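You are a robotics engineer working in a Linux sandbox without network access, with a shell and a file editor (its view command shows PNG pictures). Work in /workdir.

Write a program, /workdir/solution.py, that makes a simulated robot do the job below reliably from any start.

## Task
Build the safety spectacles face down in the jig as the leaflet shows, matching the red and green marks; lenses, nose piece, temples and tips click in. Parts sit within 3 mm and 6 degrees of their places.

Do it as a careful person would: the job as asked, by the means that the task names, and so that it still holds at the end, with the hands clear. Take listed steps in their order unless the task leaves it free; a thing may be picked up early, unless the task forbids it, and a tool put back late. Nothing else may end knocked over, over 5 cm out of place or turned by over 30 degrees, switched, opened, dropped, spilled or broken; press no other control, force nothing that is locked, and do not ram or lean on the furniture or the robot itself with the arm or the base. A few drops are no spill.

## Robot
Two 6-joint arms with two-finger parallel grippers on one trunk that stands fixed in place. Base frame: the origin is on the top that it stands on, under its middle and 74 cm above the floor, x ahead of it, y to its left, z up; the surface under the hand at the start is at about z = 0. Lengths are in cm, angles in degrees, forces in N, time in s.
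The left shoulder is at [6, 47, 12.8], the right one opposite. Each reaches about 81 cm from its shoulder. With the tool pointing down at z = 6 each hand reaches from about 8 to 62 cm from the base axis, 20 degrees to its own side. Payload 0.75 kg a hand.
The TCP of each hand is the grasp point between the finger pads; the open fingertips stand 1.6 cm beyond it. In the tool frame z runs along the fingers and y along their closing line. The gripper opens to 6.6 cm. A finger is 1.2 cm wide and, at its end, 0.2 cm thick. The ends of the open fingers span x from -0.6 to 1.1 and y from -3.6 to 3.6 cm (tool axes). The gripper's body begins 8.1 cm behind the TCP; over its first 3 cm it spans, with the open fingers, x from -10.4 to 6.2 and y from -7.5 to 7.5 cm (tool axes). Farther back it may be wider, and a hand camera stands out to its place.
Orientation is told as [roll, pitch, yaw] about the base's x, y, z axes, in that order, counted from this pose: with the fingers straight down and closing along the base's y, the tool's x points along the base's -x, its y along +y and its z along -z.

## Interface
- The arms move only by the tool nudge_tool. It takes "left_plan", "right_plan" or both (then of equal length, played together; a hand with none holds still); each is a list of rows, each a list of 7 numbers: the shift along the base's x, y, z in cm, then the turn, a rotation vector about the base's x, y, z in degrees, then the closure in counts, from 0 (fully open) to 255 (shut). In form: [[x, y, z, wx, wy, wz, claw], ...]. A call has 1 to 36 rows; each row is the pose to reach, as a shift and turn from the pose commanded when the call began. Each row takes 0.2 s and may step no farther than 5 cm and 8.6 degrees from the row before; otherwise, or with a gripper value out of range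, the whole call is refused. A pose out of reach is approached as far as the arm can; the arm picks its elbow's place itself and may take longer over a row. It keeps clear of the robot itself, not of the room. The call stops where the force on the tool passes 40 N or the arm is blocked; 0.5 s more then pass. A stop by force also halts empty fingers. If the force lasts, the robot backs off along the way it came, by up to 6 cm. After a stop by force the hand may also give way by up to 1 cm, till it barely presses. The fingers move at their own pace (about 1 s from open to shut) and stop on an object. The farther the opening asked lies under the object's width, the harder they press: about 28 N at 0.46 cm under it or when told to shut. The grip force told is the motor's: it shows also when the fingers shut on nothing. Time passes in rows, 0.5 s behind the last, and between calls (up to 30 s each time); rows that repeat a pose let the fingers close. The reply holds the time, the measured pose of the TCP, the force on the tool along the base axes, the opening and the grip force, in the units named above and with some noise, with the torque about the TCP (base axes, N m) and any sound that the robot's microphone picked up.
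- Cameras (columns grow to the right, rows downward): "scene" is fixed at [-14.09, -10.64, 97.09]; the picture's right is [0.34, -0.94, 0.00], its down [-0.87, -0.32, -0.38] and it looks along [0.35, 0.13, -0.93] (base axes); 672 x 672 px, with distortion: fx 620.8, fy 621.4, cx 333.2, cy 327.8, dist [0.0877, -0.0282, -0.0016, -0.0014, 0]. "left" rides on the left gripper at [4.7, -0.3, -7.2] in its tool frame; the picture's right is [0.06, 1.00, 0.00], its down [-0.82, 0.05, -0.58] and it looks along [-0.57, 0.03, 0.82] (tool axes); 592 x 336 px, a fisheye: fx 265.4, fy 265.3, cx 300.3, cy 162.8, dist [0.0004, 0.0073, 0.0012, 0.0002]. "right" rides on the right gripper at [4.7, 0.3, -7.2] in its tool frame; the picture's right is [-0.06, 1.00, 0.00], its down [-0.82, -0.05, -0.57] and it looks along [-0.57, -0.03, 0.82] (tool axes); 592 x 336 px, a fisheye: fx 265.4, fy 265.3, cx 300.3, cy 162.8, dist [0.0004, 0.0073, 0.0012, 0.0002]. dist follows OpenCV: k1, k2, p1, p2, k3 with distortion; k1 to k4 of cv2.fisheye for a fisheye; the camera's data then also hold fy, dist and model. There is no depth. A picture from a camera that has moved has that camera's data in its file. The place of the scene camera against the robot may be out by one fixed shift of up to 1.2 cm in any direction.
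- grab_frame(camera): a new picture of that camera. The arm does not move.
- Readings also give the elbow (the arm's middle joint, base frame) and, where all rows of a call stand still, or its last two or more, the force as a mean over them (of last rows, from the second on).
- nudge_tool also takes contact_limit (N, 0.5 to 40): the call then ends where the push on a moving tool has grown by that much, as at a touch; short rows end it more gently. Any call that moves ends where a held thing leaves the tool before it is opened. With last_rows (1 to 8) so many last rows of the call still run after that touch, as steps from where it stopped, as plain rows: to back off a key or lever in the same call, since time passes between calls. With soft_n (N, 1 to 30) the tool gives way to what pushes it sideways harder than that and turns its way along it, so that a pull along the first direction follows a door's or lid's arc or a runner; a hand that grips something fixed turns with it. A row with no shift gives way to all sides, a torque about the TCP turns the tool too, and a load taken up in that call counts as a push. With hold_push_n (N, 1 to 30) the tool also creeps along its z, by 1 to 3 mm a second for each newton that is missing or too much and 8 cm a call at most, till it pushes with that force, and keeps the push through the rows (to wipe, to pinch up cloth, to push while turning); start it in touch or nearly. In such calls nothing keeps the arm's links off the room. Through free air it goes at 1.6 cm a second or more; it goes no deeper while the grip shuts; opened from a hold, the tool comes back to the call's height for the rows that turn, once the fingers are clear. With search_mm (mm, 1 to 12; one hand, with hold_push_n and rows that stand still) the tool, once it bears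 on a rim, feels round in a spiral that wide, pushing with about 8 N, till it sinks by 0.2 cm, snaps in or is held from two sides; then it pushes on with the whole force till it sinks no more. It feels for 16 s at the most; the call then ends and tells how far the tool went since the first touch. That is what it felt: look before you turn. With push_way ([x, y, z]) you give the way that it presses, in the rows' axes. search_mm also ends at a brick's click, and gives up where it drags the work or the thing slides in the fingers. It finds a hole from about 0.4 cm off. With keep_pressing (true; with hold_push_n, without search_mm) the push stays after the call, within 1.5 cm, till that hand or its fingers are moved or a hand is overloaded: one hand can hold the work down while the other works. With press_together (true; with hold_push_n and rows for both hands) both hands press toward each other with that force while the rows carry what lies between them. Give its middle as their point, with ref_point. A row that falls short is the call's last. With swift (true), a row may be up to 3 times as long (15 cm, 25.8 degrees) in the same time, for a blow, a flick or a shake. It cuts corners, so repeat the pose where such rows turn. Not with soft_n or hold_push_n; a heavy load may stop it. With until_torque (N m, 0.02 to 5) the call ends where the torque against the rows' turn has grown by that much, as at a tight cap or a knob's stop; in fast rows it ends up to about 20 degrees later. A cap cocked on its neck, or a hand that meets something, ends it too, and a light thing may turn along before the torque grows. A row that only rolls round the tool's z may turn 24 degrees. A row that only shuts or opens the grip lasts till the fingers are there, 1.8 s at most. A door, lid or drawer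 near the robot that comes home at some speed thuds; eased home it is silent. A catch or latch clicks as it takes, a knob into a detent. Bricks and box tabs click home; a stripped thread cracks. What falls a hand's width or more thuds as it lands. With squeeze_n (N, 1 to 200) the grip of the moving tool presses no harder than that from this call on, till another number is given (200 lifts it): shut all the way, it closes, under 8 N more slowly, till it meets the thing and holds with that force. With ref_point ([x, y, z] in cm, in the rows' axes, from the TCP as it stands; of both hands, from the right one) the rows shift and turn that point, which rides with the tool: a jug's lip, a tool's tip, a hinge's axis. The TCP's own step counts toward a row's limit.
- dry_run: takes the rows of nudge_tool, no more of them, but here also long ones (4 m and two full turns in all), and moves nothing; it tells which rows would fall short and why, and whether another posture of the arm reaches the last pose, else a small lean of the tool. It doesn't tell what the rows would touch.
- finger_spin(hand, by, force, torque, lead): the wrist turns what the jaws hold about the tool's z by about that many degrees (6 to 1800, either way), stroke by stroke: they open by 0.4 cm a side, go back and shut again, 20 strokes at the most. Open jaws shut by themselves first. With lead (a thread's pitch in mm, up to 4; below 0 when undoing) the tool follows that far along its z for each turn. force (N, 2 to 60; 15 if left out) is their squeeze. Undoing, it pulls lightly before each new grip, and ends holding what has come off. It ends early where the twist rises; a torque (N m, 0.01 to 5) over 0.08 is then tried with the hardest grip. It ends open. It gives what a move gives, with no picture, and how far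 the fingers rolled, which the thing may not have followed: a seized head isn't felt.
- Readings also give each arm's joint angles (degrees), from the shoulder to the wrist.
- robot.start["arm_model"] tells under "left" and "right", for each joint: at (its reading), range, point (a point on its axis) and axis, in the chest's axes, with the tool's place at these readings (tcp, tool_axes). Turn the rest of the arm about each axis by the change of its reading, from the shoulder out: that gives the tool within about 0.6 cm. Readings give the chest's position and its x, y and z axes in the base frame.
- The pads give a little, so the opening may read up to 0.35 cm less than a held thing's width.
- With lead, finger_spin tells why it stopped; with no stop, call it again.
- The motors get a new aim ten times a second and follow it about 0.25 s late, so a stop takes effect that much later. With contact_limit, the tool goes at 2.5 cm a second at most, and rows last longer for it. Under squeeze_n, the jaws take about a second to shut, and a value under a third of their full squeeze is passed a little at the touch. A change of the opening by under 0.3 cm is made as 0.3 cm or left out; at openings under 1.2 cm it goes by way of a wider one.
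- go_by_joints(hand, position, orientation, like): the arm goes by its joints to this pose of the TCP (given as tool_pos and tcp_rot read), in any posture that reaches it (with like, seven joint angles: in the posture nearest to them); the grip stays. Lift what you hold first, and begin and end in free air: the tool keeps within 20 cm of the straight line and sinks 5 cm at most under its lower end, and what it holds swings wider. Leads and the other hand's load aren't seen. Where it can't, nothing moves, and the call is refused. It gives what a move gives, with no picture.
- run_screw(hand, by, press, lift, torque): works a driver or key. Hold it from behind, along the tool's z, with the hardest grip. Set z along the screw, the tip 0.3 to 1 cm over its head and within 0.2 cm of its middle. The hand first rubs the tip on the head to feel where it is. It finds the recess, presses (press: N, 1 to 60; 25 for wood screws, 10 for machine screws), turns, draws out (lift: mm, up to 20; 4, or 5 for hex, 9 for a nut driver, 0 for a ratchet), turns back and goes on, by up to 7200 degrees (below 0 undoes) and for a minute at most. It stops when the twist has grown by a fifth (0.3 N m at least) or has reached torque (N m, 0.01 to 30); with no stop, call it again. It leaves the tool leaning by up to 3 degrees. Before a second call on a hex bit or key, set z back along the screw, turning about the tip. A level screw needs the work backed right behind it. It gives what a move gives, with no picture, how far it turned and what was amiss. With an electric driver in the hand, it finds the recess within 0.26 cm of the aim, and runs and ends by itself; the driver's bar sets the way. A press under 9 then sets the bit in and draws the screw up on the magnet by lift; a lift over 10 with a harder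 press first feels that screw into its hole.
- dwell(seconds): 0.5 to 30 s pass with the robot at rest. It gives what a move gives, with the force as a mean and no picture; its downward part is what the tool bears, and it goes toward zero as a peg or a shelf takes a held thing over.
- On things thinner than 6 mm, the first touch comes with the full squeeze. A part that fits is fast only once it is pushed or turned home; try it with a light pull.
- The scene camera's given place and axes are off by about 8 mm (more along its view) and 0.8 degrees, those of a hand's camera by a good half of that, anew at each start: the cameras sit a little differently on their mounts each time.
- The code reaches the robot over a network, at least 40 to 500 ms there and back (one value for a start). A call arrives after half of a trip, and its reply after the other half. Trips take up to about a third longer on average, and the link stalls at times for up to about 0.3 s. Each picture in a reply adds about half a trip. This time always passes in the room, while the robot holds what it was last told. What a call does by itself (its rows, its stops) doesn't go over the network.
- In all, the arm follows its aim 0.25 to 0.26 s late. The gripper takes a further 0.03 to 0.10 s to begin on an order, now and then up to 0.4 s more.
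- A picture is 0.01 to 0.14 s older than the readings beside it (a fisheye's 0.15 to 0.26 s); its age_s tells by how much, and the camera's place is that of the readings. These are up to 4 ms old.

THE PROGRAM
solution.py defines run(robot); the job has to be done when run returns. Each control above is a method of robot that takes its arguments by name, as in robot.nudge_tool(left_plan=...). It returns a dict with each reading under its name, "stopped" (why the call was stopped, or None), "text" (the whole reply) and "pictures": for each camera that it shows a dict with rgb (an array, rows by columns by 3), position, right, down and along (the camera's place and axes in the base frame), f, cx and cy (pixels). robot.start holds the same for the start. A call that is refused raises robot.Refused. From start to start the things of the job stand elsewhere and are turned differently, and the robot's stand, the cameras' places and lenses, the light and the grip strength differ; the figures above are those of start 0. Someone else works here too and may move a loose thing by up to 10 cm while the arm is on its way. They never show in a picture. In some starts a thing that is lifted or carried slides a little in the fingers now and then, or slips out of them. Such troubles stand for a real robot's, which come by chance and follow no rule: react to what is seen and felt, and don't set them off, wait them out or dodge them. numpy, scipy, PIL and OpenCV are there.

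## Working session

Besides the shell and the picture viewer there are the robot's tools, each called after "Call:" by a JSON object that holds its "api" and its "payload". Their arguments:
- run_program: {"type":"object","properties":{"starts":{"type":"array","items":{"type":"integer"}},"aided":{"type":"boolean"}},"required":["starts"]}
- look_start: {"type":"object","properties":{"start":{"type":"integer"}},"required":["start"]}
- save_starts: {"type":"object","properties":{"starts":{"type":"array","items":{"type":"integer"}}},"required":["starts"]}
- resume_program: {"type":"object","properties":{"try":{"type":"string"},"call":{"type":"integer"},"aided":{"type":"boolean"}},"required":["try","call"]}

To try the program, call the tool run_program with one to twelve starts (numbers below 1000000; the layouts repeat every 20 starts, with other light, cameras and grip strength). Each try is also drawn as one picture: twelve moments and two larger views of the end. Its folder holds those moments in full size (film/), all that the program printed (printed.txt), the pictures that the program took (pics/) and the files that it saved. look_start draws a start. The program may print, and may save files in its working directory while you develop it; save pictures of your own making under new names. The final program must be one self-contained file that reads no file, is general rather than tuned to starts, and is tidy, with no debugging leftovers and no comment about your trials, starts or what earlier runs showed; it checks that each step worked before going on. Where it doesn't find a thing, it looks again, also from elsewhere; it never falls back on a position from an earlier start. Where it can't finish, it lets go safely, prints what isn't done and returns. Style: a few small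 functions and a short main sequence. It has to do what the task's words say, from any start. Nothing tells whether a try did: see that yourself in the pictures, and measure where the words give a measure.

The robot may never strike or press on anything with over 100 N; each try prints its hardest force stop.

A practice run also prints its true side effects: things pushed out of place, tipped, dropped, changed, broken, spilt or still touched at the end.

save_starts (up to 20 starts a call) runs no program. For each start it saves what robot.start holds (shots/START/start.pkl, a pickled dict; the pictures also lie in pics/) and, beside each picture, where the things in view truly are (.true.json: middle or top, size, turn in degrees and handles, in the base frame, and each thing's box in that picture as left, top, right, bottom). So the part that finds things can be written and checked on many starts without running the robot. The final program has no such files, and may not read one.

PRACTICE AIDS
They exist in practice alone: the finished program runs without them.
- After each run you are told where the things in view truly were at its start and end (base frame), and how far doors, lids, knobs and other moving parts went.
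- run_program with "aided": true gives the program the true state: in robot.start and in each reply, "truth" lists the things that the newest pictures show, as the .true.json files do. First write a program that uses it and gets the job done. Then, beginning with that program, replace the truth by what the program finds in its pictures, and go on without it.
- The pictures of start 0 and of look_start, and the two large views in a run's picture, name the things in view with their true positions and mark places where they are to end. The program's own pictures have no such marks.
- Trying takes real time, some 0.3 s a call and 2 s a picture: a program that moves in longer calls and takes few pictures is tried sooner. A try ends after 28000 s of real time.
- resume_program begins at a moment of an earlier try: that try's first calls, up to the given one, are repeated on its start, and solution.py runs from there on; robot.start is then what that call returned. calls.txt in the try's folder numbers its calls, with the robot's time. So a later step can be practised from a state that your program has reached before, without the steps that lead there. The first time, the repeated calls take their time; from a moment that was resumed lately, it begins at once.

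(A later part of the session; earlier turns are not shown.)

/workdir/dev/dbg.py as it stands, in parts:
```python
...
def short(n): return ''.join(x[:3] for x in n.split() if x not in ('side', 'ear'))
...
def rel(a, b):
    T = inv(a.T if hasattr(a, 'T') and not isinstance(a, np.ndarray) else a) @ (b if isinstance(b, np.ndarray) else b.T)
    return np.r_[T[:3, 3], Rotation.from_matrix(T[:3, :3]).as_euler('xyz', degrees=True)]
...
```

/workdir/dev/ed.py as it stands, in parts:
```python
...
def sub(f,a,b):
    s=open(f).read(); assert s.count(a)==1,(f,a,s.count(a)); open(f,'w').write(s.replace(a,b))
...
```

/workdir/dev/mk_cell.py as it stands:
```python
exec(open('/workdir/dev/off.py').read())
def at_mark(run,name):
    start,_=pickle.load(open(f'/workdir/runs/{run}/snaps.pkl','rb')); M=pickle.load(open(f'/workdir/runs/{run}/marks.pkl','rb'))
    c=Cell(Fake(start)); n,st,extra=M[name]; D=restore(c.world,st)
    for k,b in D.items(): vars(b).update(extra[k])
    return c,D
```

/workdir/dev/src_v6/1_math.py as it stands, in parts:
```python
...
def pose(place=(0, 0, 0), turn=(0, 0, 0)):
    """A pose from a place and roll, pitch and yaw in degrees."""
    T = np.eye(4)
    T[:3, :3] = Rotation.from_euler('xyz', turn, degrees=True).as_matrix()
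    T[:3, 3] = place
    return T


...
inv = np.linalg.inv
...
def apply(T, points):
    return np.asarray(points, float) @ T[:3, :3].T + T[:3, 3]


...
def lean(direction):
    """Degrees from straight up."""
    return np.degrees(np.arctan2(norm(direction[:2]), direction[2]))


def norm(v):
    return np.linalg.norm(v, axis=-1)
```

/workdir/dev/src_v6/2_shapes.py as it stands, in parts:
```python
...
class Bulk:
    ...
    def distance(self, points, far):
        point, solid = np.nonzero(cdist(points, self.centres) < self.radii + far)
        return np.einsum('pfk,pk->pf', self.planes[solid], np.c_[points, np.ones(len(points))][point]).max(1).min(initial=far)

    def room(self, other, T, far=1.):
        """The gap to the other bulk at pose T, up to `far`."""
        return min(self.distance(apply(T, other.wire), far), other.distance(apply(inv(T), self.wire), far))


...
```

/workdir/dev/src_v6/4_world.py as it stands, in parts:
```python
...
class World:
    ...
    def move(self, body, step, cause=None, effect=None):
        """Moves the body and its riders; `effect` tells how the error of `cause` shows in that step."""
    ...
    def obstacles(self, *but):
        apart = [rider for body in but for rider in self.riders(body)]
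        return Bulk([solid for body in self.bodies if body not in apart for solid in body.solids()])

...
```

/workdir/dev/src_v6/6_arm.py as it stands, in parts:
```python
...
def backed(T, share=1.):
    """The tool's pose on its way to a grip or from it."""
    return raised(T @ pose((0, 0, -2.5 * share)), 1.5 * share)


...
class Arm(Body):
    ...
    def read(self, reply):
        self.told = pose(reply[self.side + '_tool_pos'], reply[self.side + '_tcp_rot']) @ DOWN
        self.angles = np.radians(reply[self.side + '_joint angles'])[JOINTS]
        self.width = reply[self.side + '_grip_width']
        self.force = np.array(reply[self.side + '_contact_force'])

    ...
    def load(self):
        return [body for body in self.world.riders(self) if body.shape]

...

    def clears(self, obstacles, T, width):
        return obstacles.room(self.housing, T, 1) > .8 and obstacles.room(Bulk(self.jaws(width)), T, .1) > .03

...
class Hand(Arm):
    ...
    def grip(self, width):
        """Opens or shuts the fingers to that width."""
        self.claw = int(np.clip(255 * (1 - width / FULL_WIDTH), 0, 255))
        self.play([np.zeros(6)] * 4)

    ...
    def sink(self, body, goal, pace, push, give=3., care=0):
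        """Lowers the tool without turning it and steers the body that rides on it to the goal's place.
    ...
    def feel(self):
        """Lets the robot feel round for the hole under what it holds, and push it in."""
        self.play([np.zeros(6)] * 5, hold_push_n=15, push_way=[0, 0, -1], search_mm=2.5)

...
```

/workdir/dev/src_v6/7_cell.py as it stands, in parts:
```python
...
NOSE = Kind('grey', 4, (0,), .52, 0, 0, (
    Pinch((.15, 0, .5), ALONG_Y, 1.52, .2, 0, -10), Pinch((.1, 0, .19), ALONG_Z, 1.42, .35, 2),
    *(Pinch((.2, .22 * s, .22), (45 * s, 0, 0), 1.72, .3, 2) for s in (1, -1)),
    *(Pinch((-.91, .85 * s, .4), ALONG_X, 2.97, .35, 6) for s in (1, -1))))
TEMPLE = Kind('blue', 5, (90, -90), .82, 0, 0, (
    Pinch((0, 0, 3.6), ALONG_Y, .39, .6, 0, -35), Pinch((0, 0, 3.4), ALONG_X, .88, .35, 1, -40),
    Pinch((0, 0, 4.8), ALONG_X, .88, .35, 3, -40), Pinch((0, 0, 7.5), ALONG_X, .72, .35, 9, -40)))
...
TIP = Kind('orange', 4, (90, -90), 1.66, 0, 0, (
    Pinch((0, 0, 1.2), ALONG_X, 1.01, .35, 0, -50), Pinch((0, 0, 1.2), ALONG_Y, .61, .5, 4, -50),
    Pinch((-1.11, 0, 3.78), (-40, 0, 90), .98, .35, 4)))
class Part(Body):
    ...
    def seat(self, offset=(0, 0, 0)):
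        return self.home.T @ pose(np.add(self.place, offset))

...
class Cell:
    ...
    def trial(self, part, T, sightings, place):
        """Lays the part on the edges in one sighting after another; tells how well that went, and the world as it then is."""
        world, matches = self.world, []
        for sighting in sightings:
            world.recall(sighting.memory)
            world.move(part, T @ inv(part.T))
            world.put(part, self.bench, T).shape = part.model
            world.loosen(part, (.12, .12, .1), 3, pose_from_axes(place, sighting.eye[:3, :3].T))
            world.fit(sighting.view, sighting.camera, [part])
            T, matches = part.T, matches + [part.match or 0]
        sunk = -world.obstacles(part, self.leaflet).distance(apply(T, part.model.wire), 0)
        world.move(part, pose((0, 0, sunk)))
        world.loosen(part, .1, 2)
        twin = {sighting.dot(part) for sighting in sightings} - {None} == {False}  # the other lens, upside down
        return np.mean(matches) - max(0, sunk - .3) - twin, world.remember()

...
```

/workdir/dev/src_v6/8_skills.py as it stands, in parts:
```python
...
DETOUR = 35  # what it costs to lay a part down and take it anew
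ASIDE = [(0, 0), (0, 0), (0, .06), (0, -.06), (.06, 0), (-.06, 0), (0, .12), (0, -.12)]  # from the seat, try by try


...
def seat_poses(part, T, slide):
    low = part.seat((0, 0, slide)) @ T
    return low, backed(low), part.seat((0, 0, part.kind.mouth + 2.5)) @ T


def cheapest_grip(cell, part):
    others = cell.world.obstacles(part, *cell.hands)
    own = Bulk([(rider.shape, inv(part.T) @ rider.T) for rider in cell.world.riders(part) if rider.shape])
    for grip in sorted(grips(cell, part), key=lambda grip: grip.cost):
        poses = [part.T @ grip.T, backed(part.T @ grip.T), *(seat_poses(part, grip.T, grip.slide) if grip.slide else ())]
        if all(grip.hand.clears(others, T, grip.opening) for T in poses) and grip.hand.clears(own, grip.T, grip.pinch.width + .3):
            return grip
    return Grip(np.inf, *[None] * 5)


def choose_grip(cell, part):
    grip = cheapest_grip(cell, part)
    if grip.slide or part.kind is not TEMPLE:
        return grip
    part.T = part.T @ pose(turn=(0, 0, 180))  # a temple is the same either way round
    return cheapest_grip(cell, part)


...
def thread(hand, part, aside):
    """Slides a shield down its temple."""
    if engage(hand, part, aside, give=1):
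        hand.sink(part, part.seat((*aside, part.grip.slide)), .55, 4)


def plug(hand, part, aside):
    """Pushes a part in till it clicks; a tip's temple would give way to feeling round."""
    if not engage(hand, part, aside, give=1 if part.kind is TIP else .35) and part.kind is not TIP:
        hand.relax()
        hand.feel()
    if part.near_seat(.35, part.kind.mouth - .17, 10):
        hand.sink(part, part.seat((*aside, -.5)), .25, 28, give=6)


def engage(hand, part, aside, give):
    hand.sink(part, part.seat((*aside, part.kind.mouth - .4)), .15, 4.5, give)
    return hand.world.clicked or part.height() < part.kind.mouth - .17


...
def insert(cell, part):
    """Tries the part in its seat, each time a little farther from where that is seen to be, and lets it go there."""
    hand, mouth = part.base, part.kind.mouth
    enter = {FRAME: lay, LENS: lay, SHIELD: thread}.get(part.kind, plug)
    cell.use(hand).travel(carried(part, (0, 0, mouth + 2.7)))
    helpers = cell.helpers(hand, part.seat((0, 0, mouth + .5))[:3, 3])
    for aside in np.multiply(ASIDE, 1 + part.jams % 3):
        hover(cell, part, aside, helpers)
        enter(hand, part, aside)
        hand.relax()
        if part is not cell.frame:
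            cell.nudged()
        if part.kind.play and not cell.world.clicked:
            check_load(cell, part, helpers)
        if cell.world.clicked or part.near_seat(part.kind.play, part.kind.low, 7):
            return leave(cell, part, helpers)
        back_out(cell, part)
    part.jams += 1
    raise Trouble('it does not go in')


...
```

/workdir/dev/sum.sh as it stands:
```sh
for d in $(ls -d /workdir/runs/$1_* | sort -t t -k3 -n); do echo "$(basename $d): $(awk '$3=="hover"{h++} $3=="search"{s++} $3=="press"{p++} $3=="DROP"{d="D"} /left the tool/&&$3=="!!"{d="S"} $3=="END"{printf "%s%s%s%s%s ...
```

```bash
cd /workdir; cat dev/ed.py; cat > /tmp/e.py <<'E'
exec(open('/workdir/dev/ed.py').read())
sub(K,"""ASIDE = [(0, 0), (0, 0), (0, .06), (0, -.06), (.06, 0), (-.06, 0), (0, .12), (0, -.12)]  # from the seat, try by try
""","""ASIDE = [(0, 0), (0, 0), (0, .07), (0, -.07), (-.08, 0), (.08, 0), (0, .13), (0, -.13),
         (-.1, -.1), (.1, .1), (-.1, .1), (.1, -.1)]  # from the seat, try by try
YIELD = .055  # how far an arm gives way outward as it comes to bear on the frame
""")
sub(K,"""    if engage(hand, part, aside, give=1):
""","""    if engage(hand, part, aside):
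""")
sub(K,'''    """Pushes a part in till it clicks; a tip's temple would give way to feeling round."""
    if not engage(hand, part, aside, give=1 if part.kind is TIP else .35) and part.kind is not TIP:
''','''    """Pushes a part in till it clicks. Feeling round may turn it in the fingers or bend a temple, so that comes last."""
    if not engage(hand, part, aside) and part.jams and part.kind is not TIP:
''')
sub(K,'''def engage(hand, part, aside, give):
    hand.sink(part, part.seat((*aside, part.kind.mouth - .4)), .15, 4.5, give)
''','''def engage(hand, part, aside):
    """Lowers a part lightly into the mouth of its seat; False if it stays on the edge."""
    hand.sink(part, part.seat((*aside, part.kind.mouth - .35)), .13, 5, give=1)
''')
sub(K,'''    for aside in np.multiply(ASIDE, 1 + part.jams % 3):
''','''    inward = (hand.shoulder - part.T[:3, 3])[:2]
    for aside in np.multiply(ASIDE, 1 + part.jams % 3 / 2) + YIELD * inward / norm(inward) * (part.kind in (NOSE, TEMPLE)):
''')
sub(A,"hold_push_n=15","hold_push_n=10")
E
python /tmp/e.py; cat > /tmp/t.py <<'E'
exec(open('/workdir/dev/mk_cell.py').read())
for run in sorted(os.listdir('/workdir/runs')):
    if not run.startswith('033'): continue
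    M=pickle.load(open(f'/workdir/runs/{run}/marks.pkl','rb')); out=[]
    for name in M:
        if name[-1]!='0' or name.startswith(('fra','redlen','grelen')): continue
        c,D=at_mark(run,name); p=[q for q in c.parts if short(q.name)==name[:-1]][0]
        if not p.shape: continue
        g=choose_grip(c,p)
        if g.slide:
            obs=c.world.obstacles(p,*c.hands); out.append('%s %s%.2f p%.0f %.1f'%(name[:-1],g.hand.side[0],g.pinch.width,lean(-(p.seat()@g.T)[:3,2]),min(obs.room(g.hand.housing,T,3) for T in seat_poses(p,g.T,g.slide))))
    print(run,' | '.join(out))
E
export OMP_NUM_THREADS=1 OPENBLAS_NUM_THREADS=1; python /tmp/t.py
```

```text
S,V,W,F,A,C,K=('/workdir/src/'+n for n in ('2_shapes.py','3_view.py','4_world.py','5_find.py','6_arm.py','7_cell.py','8_skills.py'))
def sub(f,a,b):
    s=open(f).read(); assert s.count(a)==1,(f,a,s.count(a)); open(f,'w').write(s.replace(a,b))
def between(f,a,b,new):
    s=open(f).read(); i=s.index(a); j=s.index(b,i); open(f,'w').write(s[:i]+new+s[j:])
033_start45 gretem r0.88 p35 2.0 | redtem r0.88 p35 2.4 | greshi r4.02 p40 2.2 | redshi r4.02 p40 2.0 | redtip r1.01 p50 3.0 | gretip r1.01 p50 3.0
033_start46 gretem r0.39 p35 3.0 | redtem r0.88 p35 2.4 | greshi r4.02 p25 1.4 | redshi r4.02 p35 1.5 | redtip r1.01 p50 3.0 | gretip r1.01 p50 3.0
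033_start47 gretem r0.39 p35 3.0 | redtem r0.88 p35 2.4 | greshi r4.02 p40 2.2 | redshi r4.02 p45 1.2 | redtip r1.01 p50 3.0 | gretip r1.01 p50 3.0
033_start48 gretem r0.39 p35 3.0 | redtem r0.39 p35 3.0 | greshi r4.02 p40 2.2 | redshi r4.02 p40 2.0 | redtip r1.01 p50 3.0 | gretip r1.01 p50 3.0
033_start52 gretem r0.88 p35 2.0 | redtem r0.88 p40 2.0 | greshi r4.02 p40 2.2 | redshi r4.02 p40 2.0 | redtip r1.01 p50 3.0 | gretip r1.01 p50 3.0
033_start56 gretem r0.39 p35 3.0 | redtem r0.88 p35 2.4 | greshi r4.02 p40 2.2 | redshi r4.02 p40 2.0 | redtip r1.01 p50 3.0 | gretip r1.01 p50 3.0
033_start57 gretem r0.39 p35 3.0 | redtem r0.88 p35 2.4 | greshi r4.02 p40 2.2 | redshi r4.02 p45 1.2 | redtip r1.01 p50 2.6 | gretip r1.01 p49 3.0
033_start58 gretem r0.39 p35 3.0 | redtem r0.88 p35 2.4 | greshi r4.02 p40 2.2 | gretip r0.61 p39 3.0
```

```bash
cd /workdir; cat > /tmp/e.py <<'E'
exec(open('/workdir/dev/ed.py').read())
sub(A,'''    def clears(self, obstacles, T, width):
        return obstacles.room(self.housing, T, 1) > .8 and''','''    def clears(self, obstacles, T, width, margin=.8):
        return obstacles.room(self.housing, T, margin + .2) > margin and''')
sub(K,'''        poses = [part.T @ grip.T, backed(part.T @ grip.T), *(seat_poses(part, grip.T, grip.slide) if grip.slide else ())]
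        if all(grip.hand.clears(others, T, grip.opening) for T in poses) and grip.hand.clears(own, grip.T, grip.pinch.width + .3):
            return grip
''','''        hand, pick, seat = grip.hand, part.T @ grip.T, seat_poses(part, grip.T, grip.slide) if grip.slide else ()
        if (all(hand.clears(others, T, grip.opening) for T in (pick, backed(pick)))
                and all(hand.clears(others, T, grip.opening, 1.4) for T in seat)
                and hand.clears(own, grip.T, grip.pinch.width + .3)):
            return grip
''')
sub(C,'''        sunk = -world.obstacles(part, self.leaflet).distance(apply(T, part.model.wire), 0)
        world.move(part, pose((0, 0, sunk)))
''','''        if part.kind is TEMPLE and abs(T[2, 1]) > .85:  # it lies on its flat side, which its edges hardly tell
            world.move(part, T @ pose(turn=(0, 0, -np.degrees(np.arctan(T[2, 0] / T[2, 1])))) @ inv(T))
        sunk = -world.obstacles(part, self.leaflet).distance(apply(part.T, part.model.wire), 0)
        world.move(part, pose((0, 0, sunk)))
''')
E
python /tmp/e.py; export OMP_NUM_THREADS=1 OPENBLAS_NUM_THREADS=1; python - <<'E'
exec(open('/workdir/dev/off.py').read())
T=pose((0,0,0),(90.3,19,103)); U=T @ pose(turn=(0, 0, -np.degrees(np.arctan(T[2, 0] / T[2, 1])))); print(rel(np.eye(4),U),U[2])
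T=pose((0,0,0),(-88,-16,127)); U=T @ pose(turn=(0, 0, -np.degrees(np.arctan(T[2, 0] / T[2, 1])))); print(rel(np.eye(4),U),U[2])
E
sed -i "s/if not run.startswith('033')/if not run.startswith(('033','032'))/; s/if name\[-1\]!='0' or name.startswith(('fra','redlen','grelen'))/if name[-1]!='0'/; s/        if g.slide:/        if not g.slide: out.append(name+' STAGE')\n        else:/" /tmp/t.py; python /tmp/t.py 2>&1 | cut -c1-260
```

```text
[  0.     0.     0.    90.28  -0.   102.9 ] [ 0.  1. -0.  0.]
[  0.     0.     0.   -88.08   0.   127.55] [ 0.   -1.    0.03  0.  ]
032_start41 fra l1.26 p10 3.0 | redtem l0.88 p40 3.0 | gretem r0.39 p35 3.0 | greshi r4.02 p40 2.2 | redshi l4.02 p20 1.5 | redtip r1.01 p50 3.0 | gretip r1.01 p50 3.0
032_start43 fra l1.26 p10 3.0 | gretem r0.39 p35 3.0 | redtem r0.88 p35 2.4 | greshi r4.02 p40 2.2 | redshi r4.02 p40 2.0 | redtip r1.01 p50 3.0 | gretip r1.01 p50 3.0
032_start45 fra l1.26 p10 3.0 | gretem r0.88 p35 2.0 | redtem r0.88 p35 2.4 | greshi r4.02 p40 2.2 | gretip r0.61 p24 2.7
032_start46 fra l1.26 p10 3.0 | gretem r0.39 p35 3.0 | redtem r0.88 p40 3.0
032_start47 fra l1.26 p10 3.0 | gretem r0.39 p35 3.0 | redtem r0.88 p35 2.4 | greshi r4.02 p40 2.2 | redshi r4.02 p40 2.0 | redtip r1.01 p50 3.0 | gretip r1.01 p50 3.0
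032_start48 fra l1.26 p10 3.0 | gretem r0.39 p35 3.0 | redtem r0.39 p35 3.0 | greshi r4.02 p40 2.2 | redshi r4.02 p40 2.0 | redtip r1.01 p50 3.0 | gretip r1.01 p50 3.0
032_start51 fra l1.26 p10 3.0 | gretem r0.39 p35 3.0 | redtem r0.88 p35 2.4 | greshi r4.02 p40 2.2 | redshi r4.02 p40 2.1 | redtip r1.01 p50 3.0 | gretip r1.01 p50 3.0
032_start52 fra l1.26 p10 3.0 | gretem r0.88 p35 2.0 | redtem l0.88 p40 3.0 | redshi l4.02 p40 2.2 | redtip r1.01 p50 3.0
032_start54 fra l1.26 p10 3.0 | gretem r0.39 p35 3.0 | redtem r0.39 p35 3.0 | greshi r4.02 p40 2.2 | redshi r4.02 p40 2.0 | redtip r1.01 p50 3.0 | gretip r1.01 p50 3.0
032_start56 fra l1.26 p10 3.0 | gretem r0.39 p35 3.0 | redtem r0.88 p35 2.4 | greshi r4.02 p40 2.2 | redshi r4.02 p40 2.0 | redtip r1.01 p51 2.7 | gretip r1.01 p49 3.0
032_start57 fra l1.26 p10 3.0 | gretem r0.39 p35 3.0 | redtem r0.88 p35 2.4 | greshi r4.02 p40 2.2 | gretip r0.61 p39 3.0
032_start58 fra l1.26 p10 3.0 | gretem r0.39 p35 3.0 | redtem r0.88 p35 2.4 | greshi r4.02 p40 2.2 | redshi r4.02 p40 2.0 | redtip r1.01 p51 2.9 | gretip r1.01 p50 3.0
033_start45 fra l1.26 p10 3.0 | gretem r0.88 p35 2.0 | redtem r0.88 p35 2.4 | greshi r4.02 p40 2.2 | redshi r4.02 p40 2.0 | redtip r1.01 p50 3.0 | gretip r1.01 p50 3.0
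033_start46 fra l1.26 p10 3.0 | gretem r0.39 p35 3.0 | redtem r0.88 p35 2.4 | greshi r4.02 p25 1.5 | redshi r4.02 p35 1.5 | redtip r1.01 p50 3.0 | gretip r1.01 p50 3.0
033_start47 fra l1.26 p10 3.0 | gretem r0.39 p35 3.0 | redtem r0.88 p35 2.4 | greshi r4.02 p40 2.2 | redshi l4.02 p20 1.5 | redtip r1.01 p50 3.0 | gretip r1.01 p50 3.0
033_start48 fra l1.26 p10 3.0 | gretem r0.39 p35 3.0 | redtem r0.39 p35 3.0 | greshi r4.02 p40 2.2 | redshi r4.02 p40 2.0 | redtip r1.01 p50 3.0 | gretip r1.01 p50 3.0
033_start52 fra l1.26 p10 3.0 | gretem r0.88 p35 2.0 | redtem r0.88 p40 2.0 | greshi r4.02 p40 2.2 | redshi r4.02 p40 2.0 | redtip r1.01 p50 3.0 | gretip r1.01 p50 3.0
033_start56 fra l1.26 p10 3.0 | gretem r0.39 p35 3.0 | redtem r0.88 p35 2.4 | greshi r4.02 p40 2.2 | redshi r4.02 p40 2.0 | redtip r1.01 p50 3.0 | gretip r1.01 p50 3.0
033_start57 fra l1.26 p10 3.0 | gretem r0.39 p35 3.0 | redtem r0.88 p35 2.4 | greshi r4.02 p40 2.2 | redshi l4.02 p20 1.5 | redtip r1.01 p50 2.6 | gretip r1.01 p49 3.0
033_start58 fra l1.26 p10 3.0 | gretem r0.39 p35 3.0 | redtem r0.88 p35 2.4 | greshi r4.02 p40 2.2 | gretip r0.61 p39 3.0
```

```bash
cd /workdir; sed -i 's/grip.opening, 1.4) for T in seat/grip.opening, 1.1) for T in seat/' src/8_skills.py; cp -r src dev/src_v7; sh dev/mk.sh
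```

```text
(no output)
```

Call:
{"api": "run_program", "payload": {"starts": [60,61,62,63,64,69,70,71,73,74,75,79], "aided": true}}

```text
start 60: the program ran to its end; ended at 1534 s after 876 calls; force stops 0; side effects: none; picture: runs/035_start60/film.png
truly, at the start (base frame, cm): frame front middle [22.5, 27.0, 3.0], turned -90.0 degrees; side shield middle [22.1, -15.5, 3.2], turned -90.0 degrees; side shield middle [22.1, -20.5, 3.2], turned -90.0 degrees; red-dot lens middle [32.0, 32.0, 2.8], turned -90.0 degrees; red-band temple middle [31.0, -15.5, 6.2], turned -90.0 degrees; ear tip middle [29.9, -25.5, 4.0], turned -90.0 degrees; green-dot lens middle [32.2, 22.0, 2.8], turned -92.0 degrees; green-band temple middle [31.0, -20.5, 6.2], turned -90.0 degrees; ear tip middle [29.9, -30.5, 4.0], turned -90.0 degrees; nose piece middle [30.6, -38.3, 0.8], turned 94.0 degrees; leaflet middle [51.0, -10.6, 13.3], turned -93.0 degrees; steel test ball middle [44.0, 29.0, 1.2], turned -90.0 degrees
truly, at the end (base frame, cm): frame front middle [26.0, 1.9, 3.6], turned -89.0 degrees; side shield middle [25.5, 9.2, 5.9], turned -92.0 degrees; side shield middle [25.7, -5.3, 5.9], turned -86.0 degrees; red-dot lens middle [25.9, 5.7, 3.5], turned -89.0 degrees; red-band temple middle [26.9, 9.2, 8.9], turned -92.0 degrees; ear tip middle [26.2, -5.3, 15.4], turned -85.0 degrees; green-dot lens middle [26.0, -1.8, 3.5], turned -89.0 degrees; green-band temple middle [27.1, -5.2, 8.9], turned -86.0 degrees; ear tip middle [26.0, 9.2, 15.4], turned -91.0 degrees; nose piece middle [26.0, 2.0, 4.0], turned -90.0 degrees; steel test ball middle [44.0, 29.0, 1.2], turned -90.0 degrees; leaflet middle [51.0, -10.6, 13.3], turned -93.0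 degrees
The spectacles are built.

start 61: the program ran to its end; ended at 1379 s after 968 calls; force stops 0; side effects: none; picture: runs/035_start61/film.png
truly, at the start (base frame, cm): frame front middle [27.5, 32.0, 3.0], turned -90.0 degrees; side shield middle [27.1, -10.5, 3.2], turned -90.0 degrees; side shield middle [27.1, -15.5, 3.2], turned -90.0 degrees; red-dot lens middle [36.9, 36.9, 2.8], turned -90.0 degrees; red-band temple middle [36.0, -10.5, 6.2], turned -90.0 degrees; ear tip middle [34.9, -20.5, 4.0], turned -90.0 degrees; green-dot lens middle [36.8, 29.4, 2.4], turned -101.0 degrees; green-band temple middle [36.0, -15.5, 6.2], turned -90.0 degrees; ear tip middle [34.9, -25.5, 4.0], turned -90.0 degrees; nose piece middle [24.8, -0.4, 1.1], turned 101.0 degrees; leaflet middle [57.0, 9.2, 13.3], turned -78.0 degrees; steel test ball middle [49.0, 34.0, 1.2], turned -90.0 degrees
truly, at the end (base frame, cm): frame front middle [31.0, 7.0, 3.6], turned -90.0 degrees; side shield middle [30.6, 14.2, 5.9], turned -92.0 degrees; side shield middle [30.6, -0.3, 5.9], turned -88.0 degrees; red-dot lens middle [31.0, 10.7, 3.5], turned -90.0 degrees; red-band temple middle [32.0, 14.2, 8.9], turned -92.0 degrees; ear tip middle [31.1, -0.3, 15.4], turned -88.0 degrees; green-dot lens middle [31.0, 3.2, 3.5], turned -90.0 degrees; green-band temple middle [32.0, -0.2, 8.9], turned -91.0 degrees; ear tip middle [31.2, 14.2, 15.4], turned -92.0 degrees; nose piece middle [31.1, 7.0, 4.0], turned -90.0 degrees; steel test ball middle [49.0, 34.0, 1.2], turned -90.0 degrees
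The spectacles are built.

start 62: the program ran to its end; ended at 1529 s after 853 calls; force stops 0; side effects: none; picture: runs/035_start62/film.png
truly, at the start (base frame, cm): frame front middle [28.0, 22.0, 3.0], turned -91.0 degrees; side shield middle [27.1, -20.5, 3.2], turned -90.0 degrees; side shield middle [27.1, -25.5, 3.2], turned -90.0 degrees; red-dot lens middle [37.0, 27.0, 2.8], turned -90.0 degrees; red-band temple middle [36.0, -20.5, 6.2], turned -90.0 degrees; ear tip middle [34.9, -30.5, 4.0], turned -90.0 degrees; green-dot lens middle [37.0, 18.8, 2.6], turned -98.0 degrees; green-band temple middle [36.0, -25.5, 6.2], turned -90.0 degrees; ear tip middle [34.9, -35.5, 4.0], turned -90.0 degrees; nose piece middle [42.7, -44.0, 0.8], turned -57.0 degrees; leaflet middle [52.0, -10.9, 13.3], turned -79.0 degrees; steel test ball middle [49.0, 24.0, 1.2], turned -90.0 degrees
truly, at the end (base frame, cm): frame front middle [31.0, -3.1, 3.6], turned -90.0 degrees; side shield middle [30.5, 4.1, 5.9], turned -88.0 degrees; side shield middle [30.6, -10.3, 5.9], turned -89.0 degrees; red-dot lens middle [30.9, 0.7, 3.5], turned -90.0 degrees; red-band temple middle [31.9, 4.1, 8.9], turned -88.0 degrees; ear tip middle [31.1, -10.2, 15.4], turned -89.0 degrees; green-dot lens middle [31.0, -6.8, 3.5], turned -90.0 degrees; green-band temple middle [32.0, -10.3, 8.9], turned -89.0 degrees; ear tip middle [31.1, 4.1, 15.4], turned -89.0 degrees; nose piece middle [31.0, -3.0, 4.0], turned -91.0 degrees; steel test ball middle [49.0, 24.0, 1.2], turned -90.0 degrees; leaflet middle [52.0, -10.9, 13.3], turned -79.0 degrees
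The spectacles are built.

start 63: the program ran to its end; ended at 1918 s after 1015 calls; force stops 0; side effects: none; picture: runs/035_start63/film.png
truly, at the start (base frame, cm): frame front middle [27.5, 27.0, 3.0], turned -90.0 degrees; side shield middle [27.1, -15.5, 3.2], turned -90.0 degrees; side shield middle [27.1, -20.5, 3.2], turned -90.0 degrees; red-dot lens middle [37.0, 31.4, 2.8], turned -99.0 degrees; red-band temple middle [36.0, -15.5, 6.2], turned -90.0 degrees; ear tip middle [34.9, -25.5, 4.0], turned -90.0 degrees; green-dot lens middle [37.0, 22.0, 2.8], turned -90.0 degrees; green-band temple middle [36.0, -20.5, 6.2], turned -90.0 degrees; ear tip middle [34.9, -30.5, 4.0], turned -90.0 degrees; nose piece middle [34.0, -34.7, 1.0], turned 94.0 degrees; leaflet middle [58.1, -8.0, 13.3], turned -101.0 degrees; steel test ball middle [49.0, 29.0, 1.2], turned -90.0 degrees
truly, at the end (base frame, cm): frame front middle [31.0, 1.9, 3.6], turned -90.0 degrees; side shield middle [30.6, 9.1, 5.9], turned -90.0 degrees; side shield middle [30.6, -5.2, 5.9], turned -92.0 degrees; red-dot lens middle [31.0, 5.7, 3.5], turned -90.0 degrees; red-band temple middle [32.0, 9.2, 8.9], turned -90.0 degrees; ear tip middle [31.2, -5.3, 15.4], turned -89.0 degrees; green-dot lens middle [31.0, -1.8, 3.5], turned -90.0 degrees; green-band temple middle [32.0, -5.2, 8.9], turned -89.0 degrees; ear tip middle [31.2, 9.1, 15.4], turned -88.0 degrees; nose piece middle [31.1, 2.0, 4.0], turned -90.0 degrees; steel test ball middle [49.0, 29.0, 1.2], turned -90.0 degrees
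nose piece: it is not where it was
nose piece: it is not where it was
nose piece: it is not where it was
nose piece: it is not where it was
The spectacles are built.

start 64: the program ran to its end; ended at 1265 s after 886 calls; force stops 1, the hardest at 52 N; side effects: none; picture: runs/035_start64/film.png
truly, at the start (base frame, cm): frame front middle [22.5, 37.0, 3.0], turned -90.0 degrees; side shield middle [22.1, -5.5, 3.2], turned -90.0 degrees; side shield middle [22.1, -10.5, 3.2], turned -90.0 degrees; red-dot lens middle [32.0, 42.0, 2.8], turned -90.0 degrees; red-band temple middle [31.0, -5.5, 6.2], turned -90.0 degrees; ear tip middle [29.9, -15.5, 4.0], turned -90.0 degrees; green-dot lens middle [31.5, 35.2, 2.3], turned -81.0 degrees; green-band temple middle [31.0, -10.5, 6.2], turned -90.0 degrees; ear tip middle [29.9, -20.5, 4.0], turned -90.0 degrees; nose piece middle [31.3, -27.3, 0.8], turned 49.0 degrees; steel test ball middle [44.0, 39.0, 1.2], turned -90.0 degrees; leaflet middle [52.1, -1.7, 13.3], turned -109.0 degrees
truly, at the end (base frame, cm): frame front middle [26.0, 12.0, 3.6], turned -90.0 degrees; side shield middle [25.5, 19.1, 5.9], turned -87.0 degrees; side shield middle [25.6, 4.8, 5.9], turned -89.0 degrees; red-dot lens middle [25.9, 15.7, 3.5], turned -90.0 degrees; red-band temple middle [26.9, 19.2, 8.9], turned -89.0 degrees; ear tip middle [26.1, 4.8, 15.4], turned -88.0 degrees; green-dot lens middle [26.0, 8.2, 3.5], turned -90.0 degrees; green-band temple middle [27.0, 4.8, 8.9], turned -88.0 degrees; ear tip middle [26.1, 19.1, 15.4], turned -89.0 degrees; nose piece middle [26.0, 11.9, 4.0], turned -90.0 degrees; steel test ball middle [44.0, 39.0, 1.2], turned -90.0 degrees
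The spectacles are built.

start 69: the program ran to its end; ended at 1369 s after 969 calls; force stops 0; side effects: none; picture: runs/035_start69/film.png
truly, at the start (base frame, cm): frame front middle [27.5, 22.0, 3.0], turned -90.0 degrees; side shield middle [27.1, -20.5, 3.2], turned -90.0 degrees; side shield middle [27.1, -25.5, 3.2], turned -90.0 degrees; red-dot lens middle [36.1, 25.6, 2.6], turned -100.0 degrees; red-band temple middle [36.0, -20.5, 6.2], turned -90.0 degrees; ear tip middle [34.9, -30.5, 4.0], turned -90.0 degrees; green-dot lens middle [37.0, 17.0, 2.8], turned -90.0 degrees; green-band temple middle [36.0, -25.5, 6.2], turned -90.0 degrees; ear tip middle [34.9, -35.5, 4.0], turned -90.0 degrees; nose piece middle [38.3, -12.9, 0.8], turned -113.0 degrees; leaflet middle [52.8, -15.4, 13.3], turned -89.0 degrees; steel test ball middle [49.0, 24.0, 1.2], turned -90.0 degrees
truly, at the end (base frame, cm): frame front middle [31.0, -3.0, 3.6], turned -91.0 degrees; side shield middle [30.7, 4.1, 5.9], turned -89.0 degrees; side shield middle [30.5, -10.3, 5.9], turned -89.0 degrees; red-dot lens middle [31.1, 0.7, 3.5], turned -91.0 degrees; red-band temple middle [32.1, 4.2, 8.9], turned -89.0 degrees; ear tip middle [31.1, -10.2, 15.4], turned -91.0 degrees; green-dot lens middle [31.0, -6.8, 3.5], turned -90.0 degrees; green-band temple middle [31.9, -10.2, 8.9], turned -89.0 degrees; ear tip middle [31.2, 4.1, 15.4], turned -89.0 degrees; nose piece middle [31.1, -3.0, 4.0], turned -92.0 degrees; steel test ball middle [49.0, 24.0, 1.2], turned -90.0 degrees; leaflet middle [52.8, -15.4, 13.3], turned -89.0 degrees
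The spectacles are built.

start 70: the program ran to its end; ended at 1551 s after 915 calls; force stops 0; side effects: none; picture: runs/035_start70/film.png
truly, at the start (base frame, cm): frame front middle [27.5, 27.0, 3.0], turned -90.0 degrees; side shield middle [27.1, -15.5, 3.2], turned -90.0 degrees; side shield middle [27.1, -20.5, 3.2], turned -90.0 degrees; red-dot lens middle [36.6, 31.9, 2.8], turned -99.0 degrees; red-band temple middle [36.0, -15.5, 6.2], turned -90.0 degrees; ear tip middle [34.9, -25.5, 4.0], turned -90.0 degrees; green-dot lens middle [37.5, 25.1, 2.3], turned -89.0 degrees; green-band temple middle [36.0, -20.5, 6.2], turned -90.0 degrees; ear tip middle [34.9, -30.5, 4.0], turned -90.0 degrees; nose piece middle [40.7, -29.8, 0.8], turned -166.0 degrees; leaflet middle [59.5, 3.3, 13.3], turned -93.0 degrees; steel test ball middle [49.0, 29.0, 1.2], turned -90.0 degrees
truly, at the end (base frame, cm): frame front middle [31.0, 1.9, 3.6], turned -90.0 degrees; side shield middle [30.5, 9.1, 5.9], turned -89.0 degrees; side shield middle [30.6, -5.2, 5.9], turned -92.0 degrees; red-dot lens middle [30.9, 5.7, 3.5], turned -89.0 degrees; red-band temple middle [31.9, 9.1, 8.9], turned -89.0 degrees; ear tip middle [31.2, -5.3, 15.4], turned -89.0 degrees; green-dot lens middle [31.0, -1.8, 3.5], turned -91.0 degrees; green-band temple middle [32.0, -5.3, 8.9], turned -89.0 degrees; ear tip middle [31.0, 9.1, 15.4], turned -89.0 degrees; nose piece middle [31.0, 1.9, 4.0], turned -89.0 degrees; steel test ball middle [49.0, 29.0, 1.2], turned -90.0 degrees
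green lens: it slipped out of the fingers
green lens: the fingers missed it
green lens: the fingers missed it
green lens: the fingers missed it
green lens: the fingers missed it
green lens: the fingers missed it
The spectacles are built.

start 71: the program ran to its end; ended at 1237 s after 875 calls; force stops 0; side effects: none; picture: runs/035_start71/film.png
truly, at the start (base frame, cm): frame front middle [22.5, 27.0, 3.0], turned -90.0 degrees; side shield middle [22.1, -15.5, 3.2], turned -90.0 degrees; side shield middle [22.1, -20.5, 3.2], turned -90.0 degrees; red-dot lens middle [32.0, 32.0, 2.8], turned -90.0 degrees; red-band temple middle [31.0, -15.5, 6.2], turned -90.0 degrees; ear tip middle [29.9, -25.5, 4.0], turned -90.0 degrees; green-dot lens middle [32.0, 23.8, 2.6], turned -86.0 degrees; green-band temple middle [31.0, -20.5, 6.2], turned -90.0 degrees; ear tip middle [29.9, -30.5, 4.0], turned -90.0 degrees; nose piece middle [31.2, -37.0, 0.8], turned -32.0 degrees; leaflet middle [55.2, -3.9, 13.3], turned -90.0 degrees; steel test ball middle [44.0, 29.0, 1.2], turned -90.0 degrees
truly, at the end (base frame, cm): frame front middle [26.0, 1.9, 3.6], turned -90.0 degrees; side shield middle [25.5, 9.1, 5.9], turned -90.0 degrees; side shield middle [25.6, -5.3, 5.9], turned -89.0 degrees; red-dot lens middle [25.9, 5.7, 3.5], turned -89.0 degrees; red-band temple middle [26.9, 9.2, 8.9], turned -90.0 degrees; ear tip middle [26.1, -5.2, 15.4], turned -89.0 degrees; green-dot lens middle [26.0, -1.8, 3.5], turned -90.0 degrees; green-band temple middle [27.0, -5.2, 8.9], turned -89.0 degrees; ear tip middle [26.0, 9.2, 15.4], turned -90.0 degrees; nose piece middle [26.0, 1.9, 4.0], turned -90.0 degrees; steel test ball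 middle [44.0, 29.0, 1.2], turned -90.0 degrees
The spectacles are built.

start 73: the program ran to its end; ended at 1377 s after 775 calls; force stops 0; side effects: none; picture: runs/035_start73/film.png
truly, at the start (base frame, cm): frame front middle [22.5, 22.0, 3.0], turned -90.0 degrees; side shield middle [22.1, -20.5, 3.2], turned -90.0 degrees; side shield middle [22.1, -25.5, 3.2], turned -90.0 degrees; red-dot lens middle [32.0, 27.0, 2.8], turned -90.0 degrees; red-band temple middle [31.0, -20.5, 6.2], turned -90.0 degrees; ear tip middle [29.9, -30.5, 4.0], turned -90.0 degrees; green-dot lens middle [31.7, 18.6, 2.6], turned -95.0 degrees; green-band temple middle [31.0, -25.5, 6.2], turned -90.0 degrees; ear tip middle [29.9, -35.5, 4.0], turned -90.0 degrees; nose piece middle [2.8, -10.6, 0.8], turned -126.0 degrees; leaflet middle [54.0, -8.5, 13.3], turned -96.0 degrees; steel test ball middle [44.0, 24.0, 1.2], turned -90.0 degrees
truly, at the end (base frame, cm): frame front middle [26.0, -3.0, 3.6], turned -90.0 degrees; side shield middle [25.7, 4.1, 5.9], turned -90.0 degrees; side shield middle [25.6, -10.2, 5.9], turned -93.0 degrees; red-dot lens middle [26.1, 0.7, 3.5], turned -90.0 degrees; red-band temple middle [27.1, 4.2, 8.9], turned -88.0 degrees; ear tip middle [26.2, -10.2, 15.4], turned -91.0 degrees; green-dot lens middle [26.0, -6.8, 3.5], turned -91.0 degrees; green-band temple middle [27.0, -10.2, 8.9], turned -90.0 degrees; ear tip middle [26.2, 4.1, 15.4], turned -89.0 degrees; nose piece middle [26.1, -3.0, 4.0], turned -91.0 degrees; steel test ball middle [44.0, 24.0, 1.2], turned -90.0 degrees
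The spectacles are built.

start 74: the program ran to its end; ended at 1236 s after 821 calls; force stops 0; side effects: none; picture: runs/035_start74/film.png
truly, at the start (base frame, cm): frame front middle [22.5, 22.0, 3.0], turned -90.0 degrees; side shield middle [22.1, -20.5, 3.2], turned -90.0 degrees; side shield middle [22.1, -25.5, 3.2], turned -90.0 degrees; red-dot lens middle [31.4, 27.4, 2.8], turned -88.0 degrees; red-band temple middle [31.0, -20.5, 6.2], turned -90.0 degrees; ear tip middle [29.9, -30.5, 4.0], turned -90.0 degrees; green-dot lens middle [32.4, 19.2, 2.5], turned -91.0 degrees; green-band temple middle [31.0, -25.5, 6.2], turned -90.0 degrees; ear tip middle [29.9, -35.5, 4.0], turned -90.0 degrees; nose piece middle [8.5, -13.7, 0.8], turned -8.0 degrees; leaflet middle [50.8, -6.1, 13.3], turned -105.0 degrees; steel test ball middle [44.0, 24.0, 1.2], turned -90.0 degrees
truly, at the end (base frame, cm): frame front middle [26.0, -3.1, 3.6], turned -90.0 degrees; side shield middle [25.6, 4.1, 5.9], turned -86.0 degrees; side shield middle [25.6, -10.2, 5.9], turned -90.0 degrees; red-dot lens middle [26.0, 0.7, 3.5], turned -90.0 degrees; red-band temple middle [27.0, 4.1, 8.9], turned -89.0 degrees; ear tip middle [26.1, -10.2, 15.4], turned -91.0 degrees; green-dot lens middle [26.0, -6.8, 3.5], turned -90.0 degrees; green-band temple middle [27.0, -10.3, 8.9], turned -90.0 degrees; ear tip middle [26.1, 4.1, 15.4], turned -89.0 degrees; nose piece middle [26.0, -3.1, 4.0], turned -90.0 degrees; steel test ball middle [44.0, 24.0, 1.2], turned -90.0 degrees
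The spectacles are built.

start 75: the program ran to its end; ended at 1276 s after 846 calls; force stops 2, the hardest at 92 N; side effects: none; picture: runs/035_start75/film.png
truly, at the start (base frame, cm): frame front middle [27.5, 32.0, 3.0], turned -90.0 degrees; side shield middle [27.1, -10.5, 3.2], turned -90.0 degrees; side shield middle [27.1, -15.5, 3.2], turned -90.0 degrees; red-dot lens middle [36.2, 35.8, 2.7], turned -91.0 degrees; red-band temple middle [36.0, -10.5, 6.2], turned -90.0 degrees; ear tip middle [34.9, -20.5, 4.0], turned -90.0 degrees; green-dot lens middle [36.6, 28.4, 2.7], turned -89.0 degrees; green-band temple middle [36.0, -15.5, 6.2], turned -90.0 degrees; ear tip middle [34.9, -25.5, 4.0], turned -90.0 degrees; nose piece middle [15.7, 7.7, 0.8], turned -101.0 degrees; leaflet middle [57.6, 4.1, 13.3], turned -100.0 degrees; steel test ball middle [49.0, 34.0, 1.2], turned -90.0 degrees
truly, at the end (base frame, cm): frame front middle [31.0, 7.0, 3.6], turned -91.0 degrees; side shield middle [9.6, -20.8, 0.3], turned -108.0 degrees; side shield middle [30.5, -0.2, 5.9], turned -90.0 degrees; red-dot lens middle [31.1, 10.7, 3.5], turned -91.0 degrees; red-band temple middle [32.1, 14.1, 8.9], turned -91.0 degrees; ear tip middle [34.9, -20.5, 4.0], turned -90.0 degrees; green-dot lens middle [31.0, 3.2, 3.5], turned -91.0 degrees; green-band temple middle [32.0, -0.3, 8.9], turned -89.0 degrees; ear tip middle [34.9, -25.5, 4.0], turned -90.0 degrees; nose piece middle [31.1, 7.0, 4.0], turned -91.0 degrees; steel test ball middle [49.0, 34.0, 1.2], turned -90.0 degrees
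red side shield: the fingers missed it
solution.py:1664: UserWarning: Gimbal lock detected. Setting third angle to zero since it is not possible to uniquely determine all angles.
  log(' ', f.__name__, *show, *state_of(a), *([np.array(a[-1])] if f.__name__ in ('examine',) else []), *(['inhand', rel(a[1].T @ a[1].grip.T, a[1].grip.hand), 'grip', gtext(a[1].grip)] if f.__name__ == 'take' else []))
red side shield: it slipped out of the fingers
red side shield: it slipped out of the fingers
red side shield: it slipped out of the fingers
red side shield: the fingers missed it
Not done: red side shield, red side ear tip, green side ear tip

start 79: the program ran to its end; ended at 1557 s after 845 calls; force stops 0; side effects: none; picture: runs/035_start79/film.png
truly, at the start (base frame, cm): frame front middle [27.5, 22.0, 3.0], turned -90.0 degrees; side shield middle [27.1, -20.5, 3.2], turned -90.0 degrees; side shield middle [27.1, -25.5, 3.2], turned -90.0 degrees; red-dot lens middle [37.0, 27.0, 2.8], turned -90.0 degrees; red-band temple middle [36.0, -20.5, 6.2], turned -90.0 degrees; ear tip middle [34.9, -30.5, 4.0], turned -90.0 degrees; green-dot lens middle [36.7, 17.9, 2.8], turned -86.0 degrees; green-band temple middle [36.0, -25.5, 6.2], turned -90.0 degrees; ear tip middle [34.9, -35.5, 4.0], turned -90.0 degrees; nose piece middle [15.1, -9.1, 0.8], turned -17.0 degrees; leaflet middle [57.0, -3.6, 13.3], turned -98.0 degrees
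truly, at the end (base frame, cm): frame front middle [31.0, -3.0, 3.6], turned -89.0 degrees; side shield middle [30.5, 4.1, 5.9], turned -87.0 degrees; side shield middle [30.6, -10.3, 5.9], turned -89.0 degrees; red-dot lens middle [30.9, 0.7, 3.5], turned -89.0 degrees; red-band temple middle [31.9, 4.2, 8.9], turned -87.0 degrees; ear tip middle [31.2, -10.2, 15.4], turned -89.0 degrees; green-dot lens middle [31.0, -6.8, 3.5], turned -89.0 degrees; green-band temple middle [32.0, -10.2, 8.9], turned -89.0 degrees; ear tip middle [31.0, 4.2, 15.4], turned -89.0 degrees; nose piece middle [31.0, -3.0, 4.0], turned -90.0 degrees; steel test ball middle [49.0, 24.0, 1.2], turned -90.0 degrees
The spectacles are built.
```

```bash
cd /workdir; sh dev/sum.sh 035; grep -n -B8 -A6 '!! .*[Ff]orce' runs/035_start64/log.txt | cut -c1-260
```

```text
035_start60: fra+@133 redlen+@302 grelen+@476 nospie+@658 gretem+@782 redtem+@907 greshi+@1064 redshi+@1215 redtip+@1377 gretip+@1511 
035_start61: fra+@115 redlen+@271 grelen+@416 nospie+2@590 fra+@661 gretem+@758 redtem+@878 greshi+@1032 redshi+@1139 redtip+@1245 gretip+@1355 
035_start62: fra+@146 redlen+@342 grelen+@534 nospie+@697 gretem+@806 redtem+@924 greshi+@1096 redshi+@1241 redtip+@1389 gretip+@1502 
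035_start63: fra+@138 redlen+@308 grelen+@486 nospie-@562 nospie-@640 nospie-@716 nospie-@794 nospie+@1000 gretem+@1135 redtem+2@1332 greshi+@1477 redshi+@1630 redtip+@1758 gretip+@1887 
035_start64: fra+@109 redlen+@245 grelen+@368 nospie-@466 nospie+2@609 gretem+@700 redtem+@811 greshi+@919 redshi+@1024 redtip+@1147 gretip+@1242 
035_start69: fra+@125 redlen+@292 grelen+@438 nospie+@553 gretem+5@762 redtem+@863 greshi+@992 redshi+@1094 redtip+@1222 gretip+2@1340 
035_start70: fra+@120 redlen+@268 grelen-S@322 grelen-@372 grelen-@392 grelen-@412 grelen-@429 grelen-@447 grelen+@567 nospie+@717 gretem+@826 redtem+@958 greshi+@1140 redshi+@1276 redtip+@1412 gretip+@1526 
035_start71: fra+@113 redlen+@251 grelen+@375 nospie+@541 gretem+@639 redtem+@744 greshi+2@902 redshi+@990 redtip+@1118 gretip+@1215 
035_start73: fra+@124 redlen+@294 grelen+@441 nospie+@620 gretem+@739 redtem+@856 greshi+@988 redshi+@1090 redtip+@1230 gretip+@1347 
035_start74: fra+@117 redlen+@276 grelen+@420 nospie+@538 gretem+@634 redtem+@724 greshi+@837 redshi+@951 redtip+2@1102 gretip+@1211 
035_start75: fra+@110 redlen+@250 grelen+@388 nospie+@512 gretem+@607 redtem+2@774 greshi+@899 redshi-@972 redshi-@1027 redshi-@1060 redshi-@1137 redshi-@1186 redshi-S@1237 redshi-S@1248 redshi-@1263 
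035_start79: fra+@137 redlen+@321 grelen+@499 nospie+@648 gretem+@767 redtem+@873 greshi+@1031 redshi+2@1239 redtip+@1391 gretip+@1528 
104- 184   270    look 62 l 0.0s grelen:0.37 
105- 184   270    look 63 l 0.0s grelen:0.22 
106- 184   270    look 64 l 0.0s grelen:0.27 
107- 184   270    look 65 l 0.0s grelen:0.34 
108- 184   270   examine True grelen [  5.73  26.8   -1.29 -17.11  -2.87   9.03] (err [ 0.26 -0.09 -0.01] tilt 17 yaw -81.0 z 2.3) [32.24 31.66  2.56]
109- 187   278    look 66 l 0.6s ben:0.98 fra:0.96 grelen:1.00  |grelen moved [-0.    0.05  0.   -0.15 -0.34  0.79]
110- 189   279    look 67 l 0.5s ben:0.95 fra:0.96 grelen:0.96  |grelen moved [-0.12 -0.   -0.29  0.18  0.24 -0.02]
111- 193   283    go False 4 [ 0.07 -0.18  0.08  0.29 -0.11  0.79] [-8.  7. 15.]
112: 194   284    !! None stopped in row 1 (left hand): the force on the tool passed its limit at 52 N (the readings are from after the stop); the commanded pose is now the measured one
113- 198   287    look 68 l 0.5s ben:0.98 fra:0.94 grelen:0.93  |grelen moved [ 0.02 -0.09  0.27  0.43 -3.44  1.28] |fra moved [-0.11  0.06  0.49 -0.03 -0.07 -0.46]
114- 198   287   take grelen [  4.95  26.68   2.03 -16.93  -5.54  11.55] (err [ 0.26 -0.01 -0.19] tilt 17 yaw -80.0 z 5.8) inhand [ 0.23  0.12  0.4   5.01 -0.8   0.26] grip left direct w3.89 open 5.3 [ -0.   -0.    0.3   0.  -15.  -90. ]
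115- 206   312   face r True far 26 az -140 el 38
116- 208   313    look 69 l 0.3s ben:0.98 fra:1.00 grelen:0.81  |grelen moved [-0.    0.01  0.01  0.13 -0.53  0.2 ] |fra moved [ 0.1   0.19 -0.09 -0.03 -0.14  0.11]
117- 209   313    look 70 r 0.4s ben:0.87 fra:0.92 redlen:0.55 grelen:1.00  |grelen moved [-0.03  0.07 -0.01  0.56  0.16  0.13] |fra moved [-0.05  0.02 -0.07 -0.01  0.08  0.03]
118- 214   318     sink 4 off [ 0.06  0.02 -0.02] F [ 0. -0.  2.] lead [ 0.08  0.28 -1.66]
```

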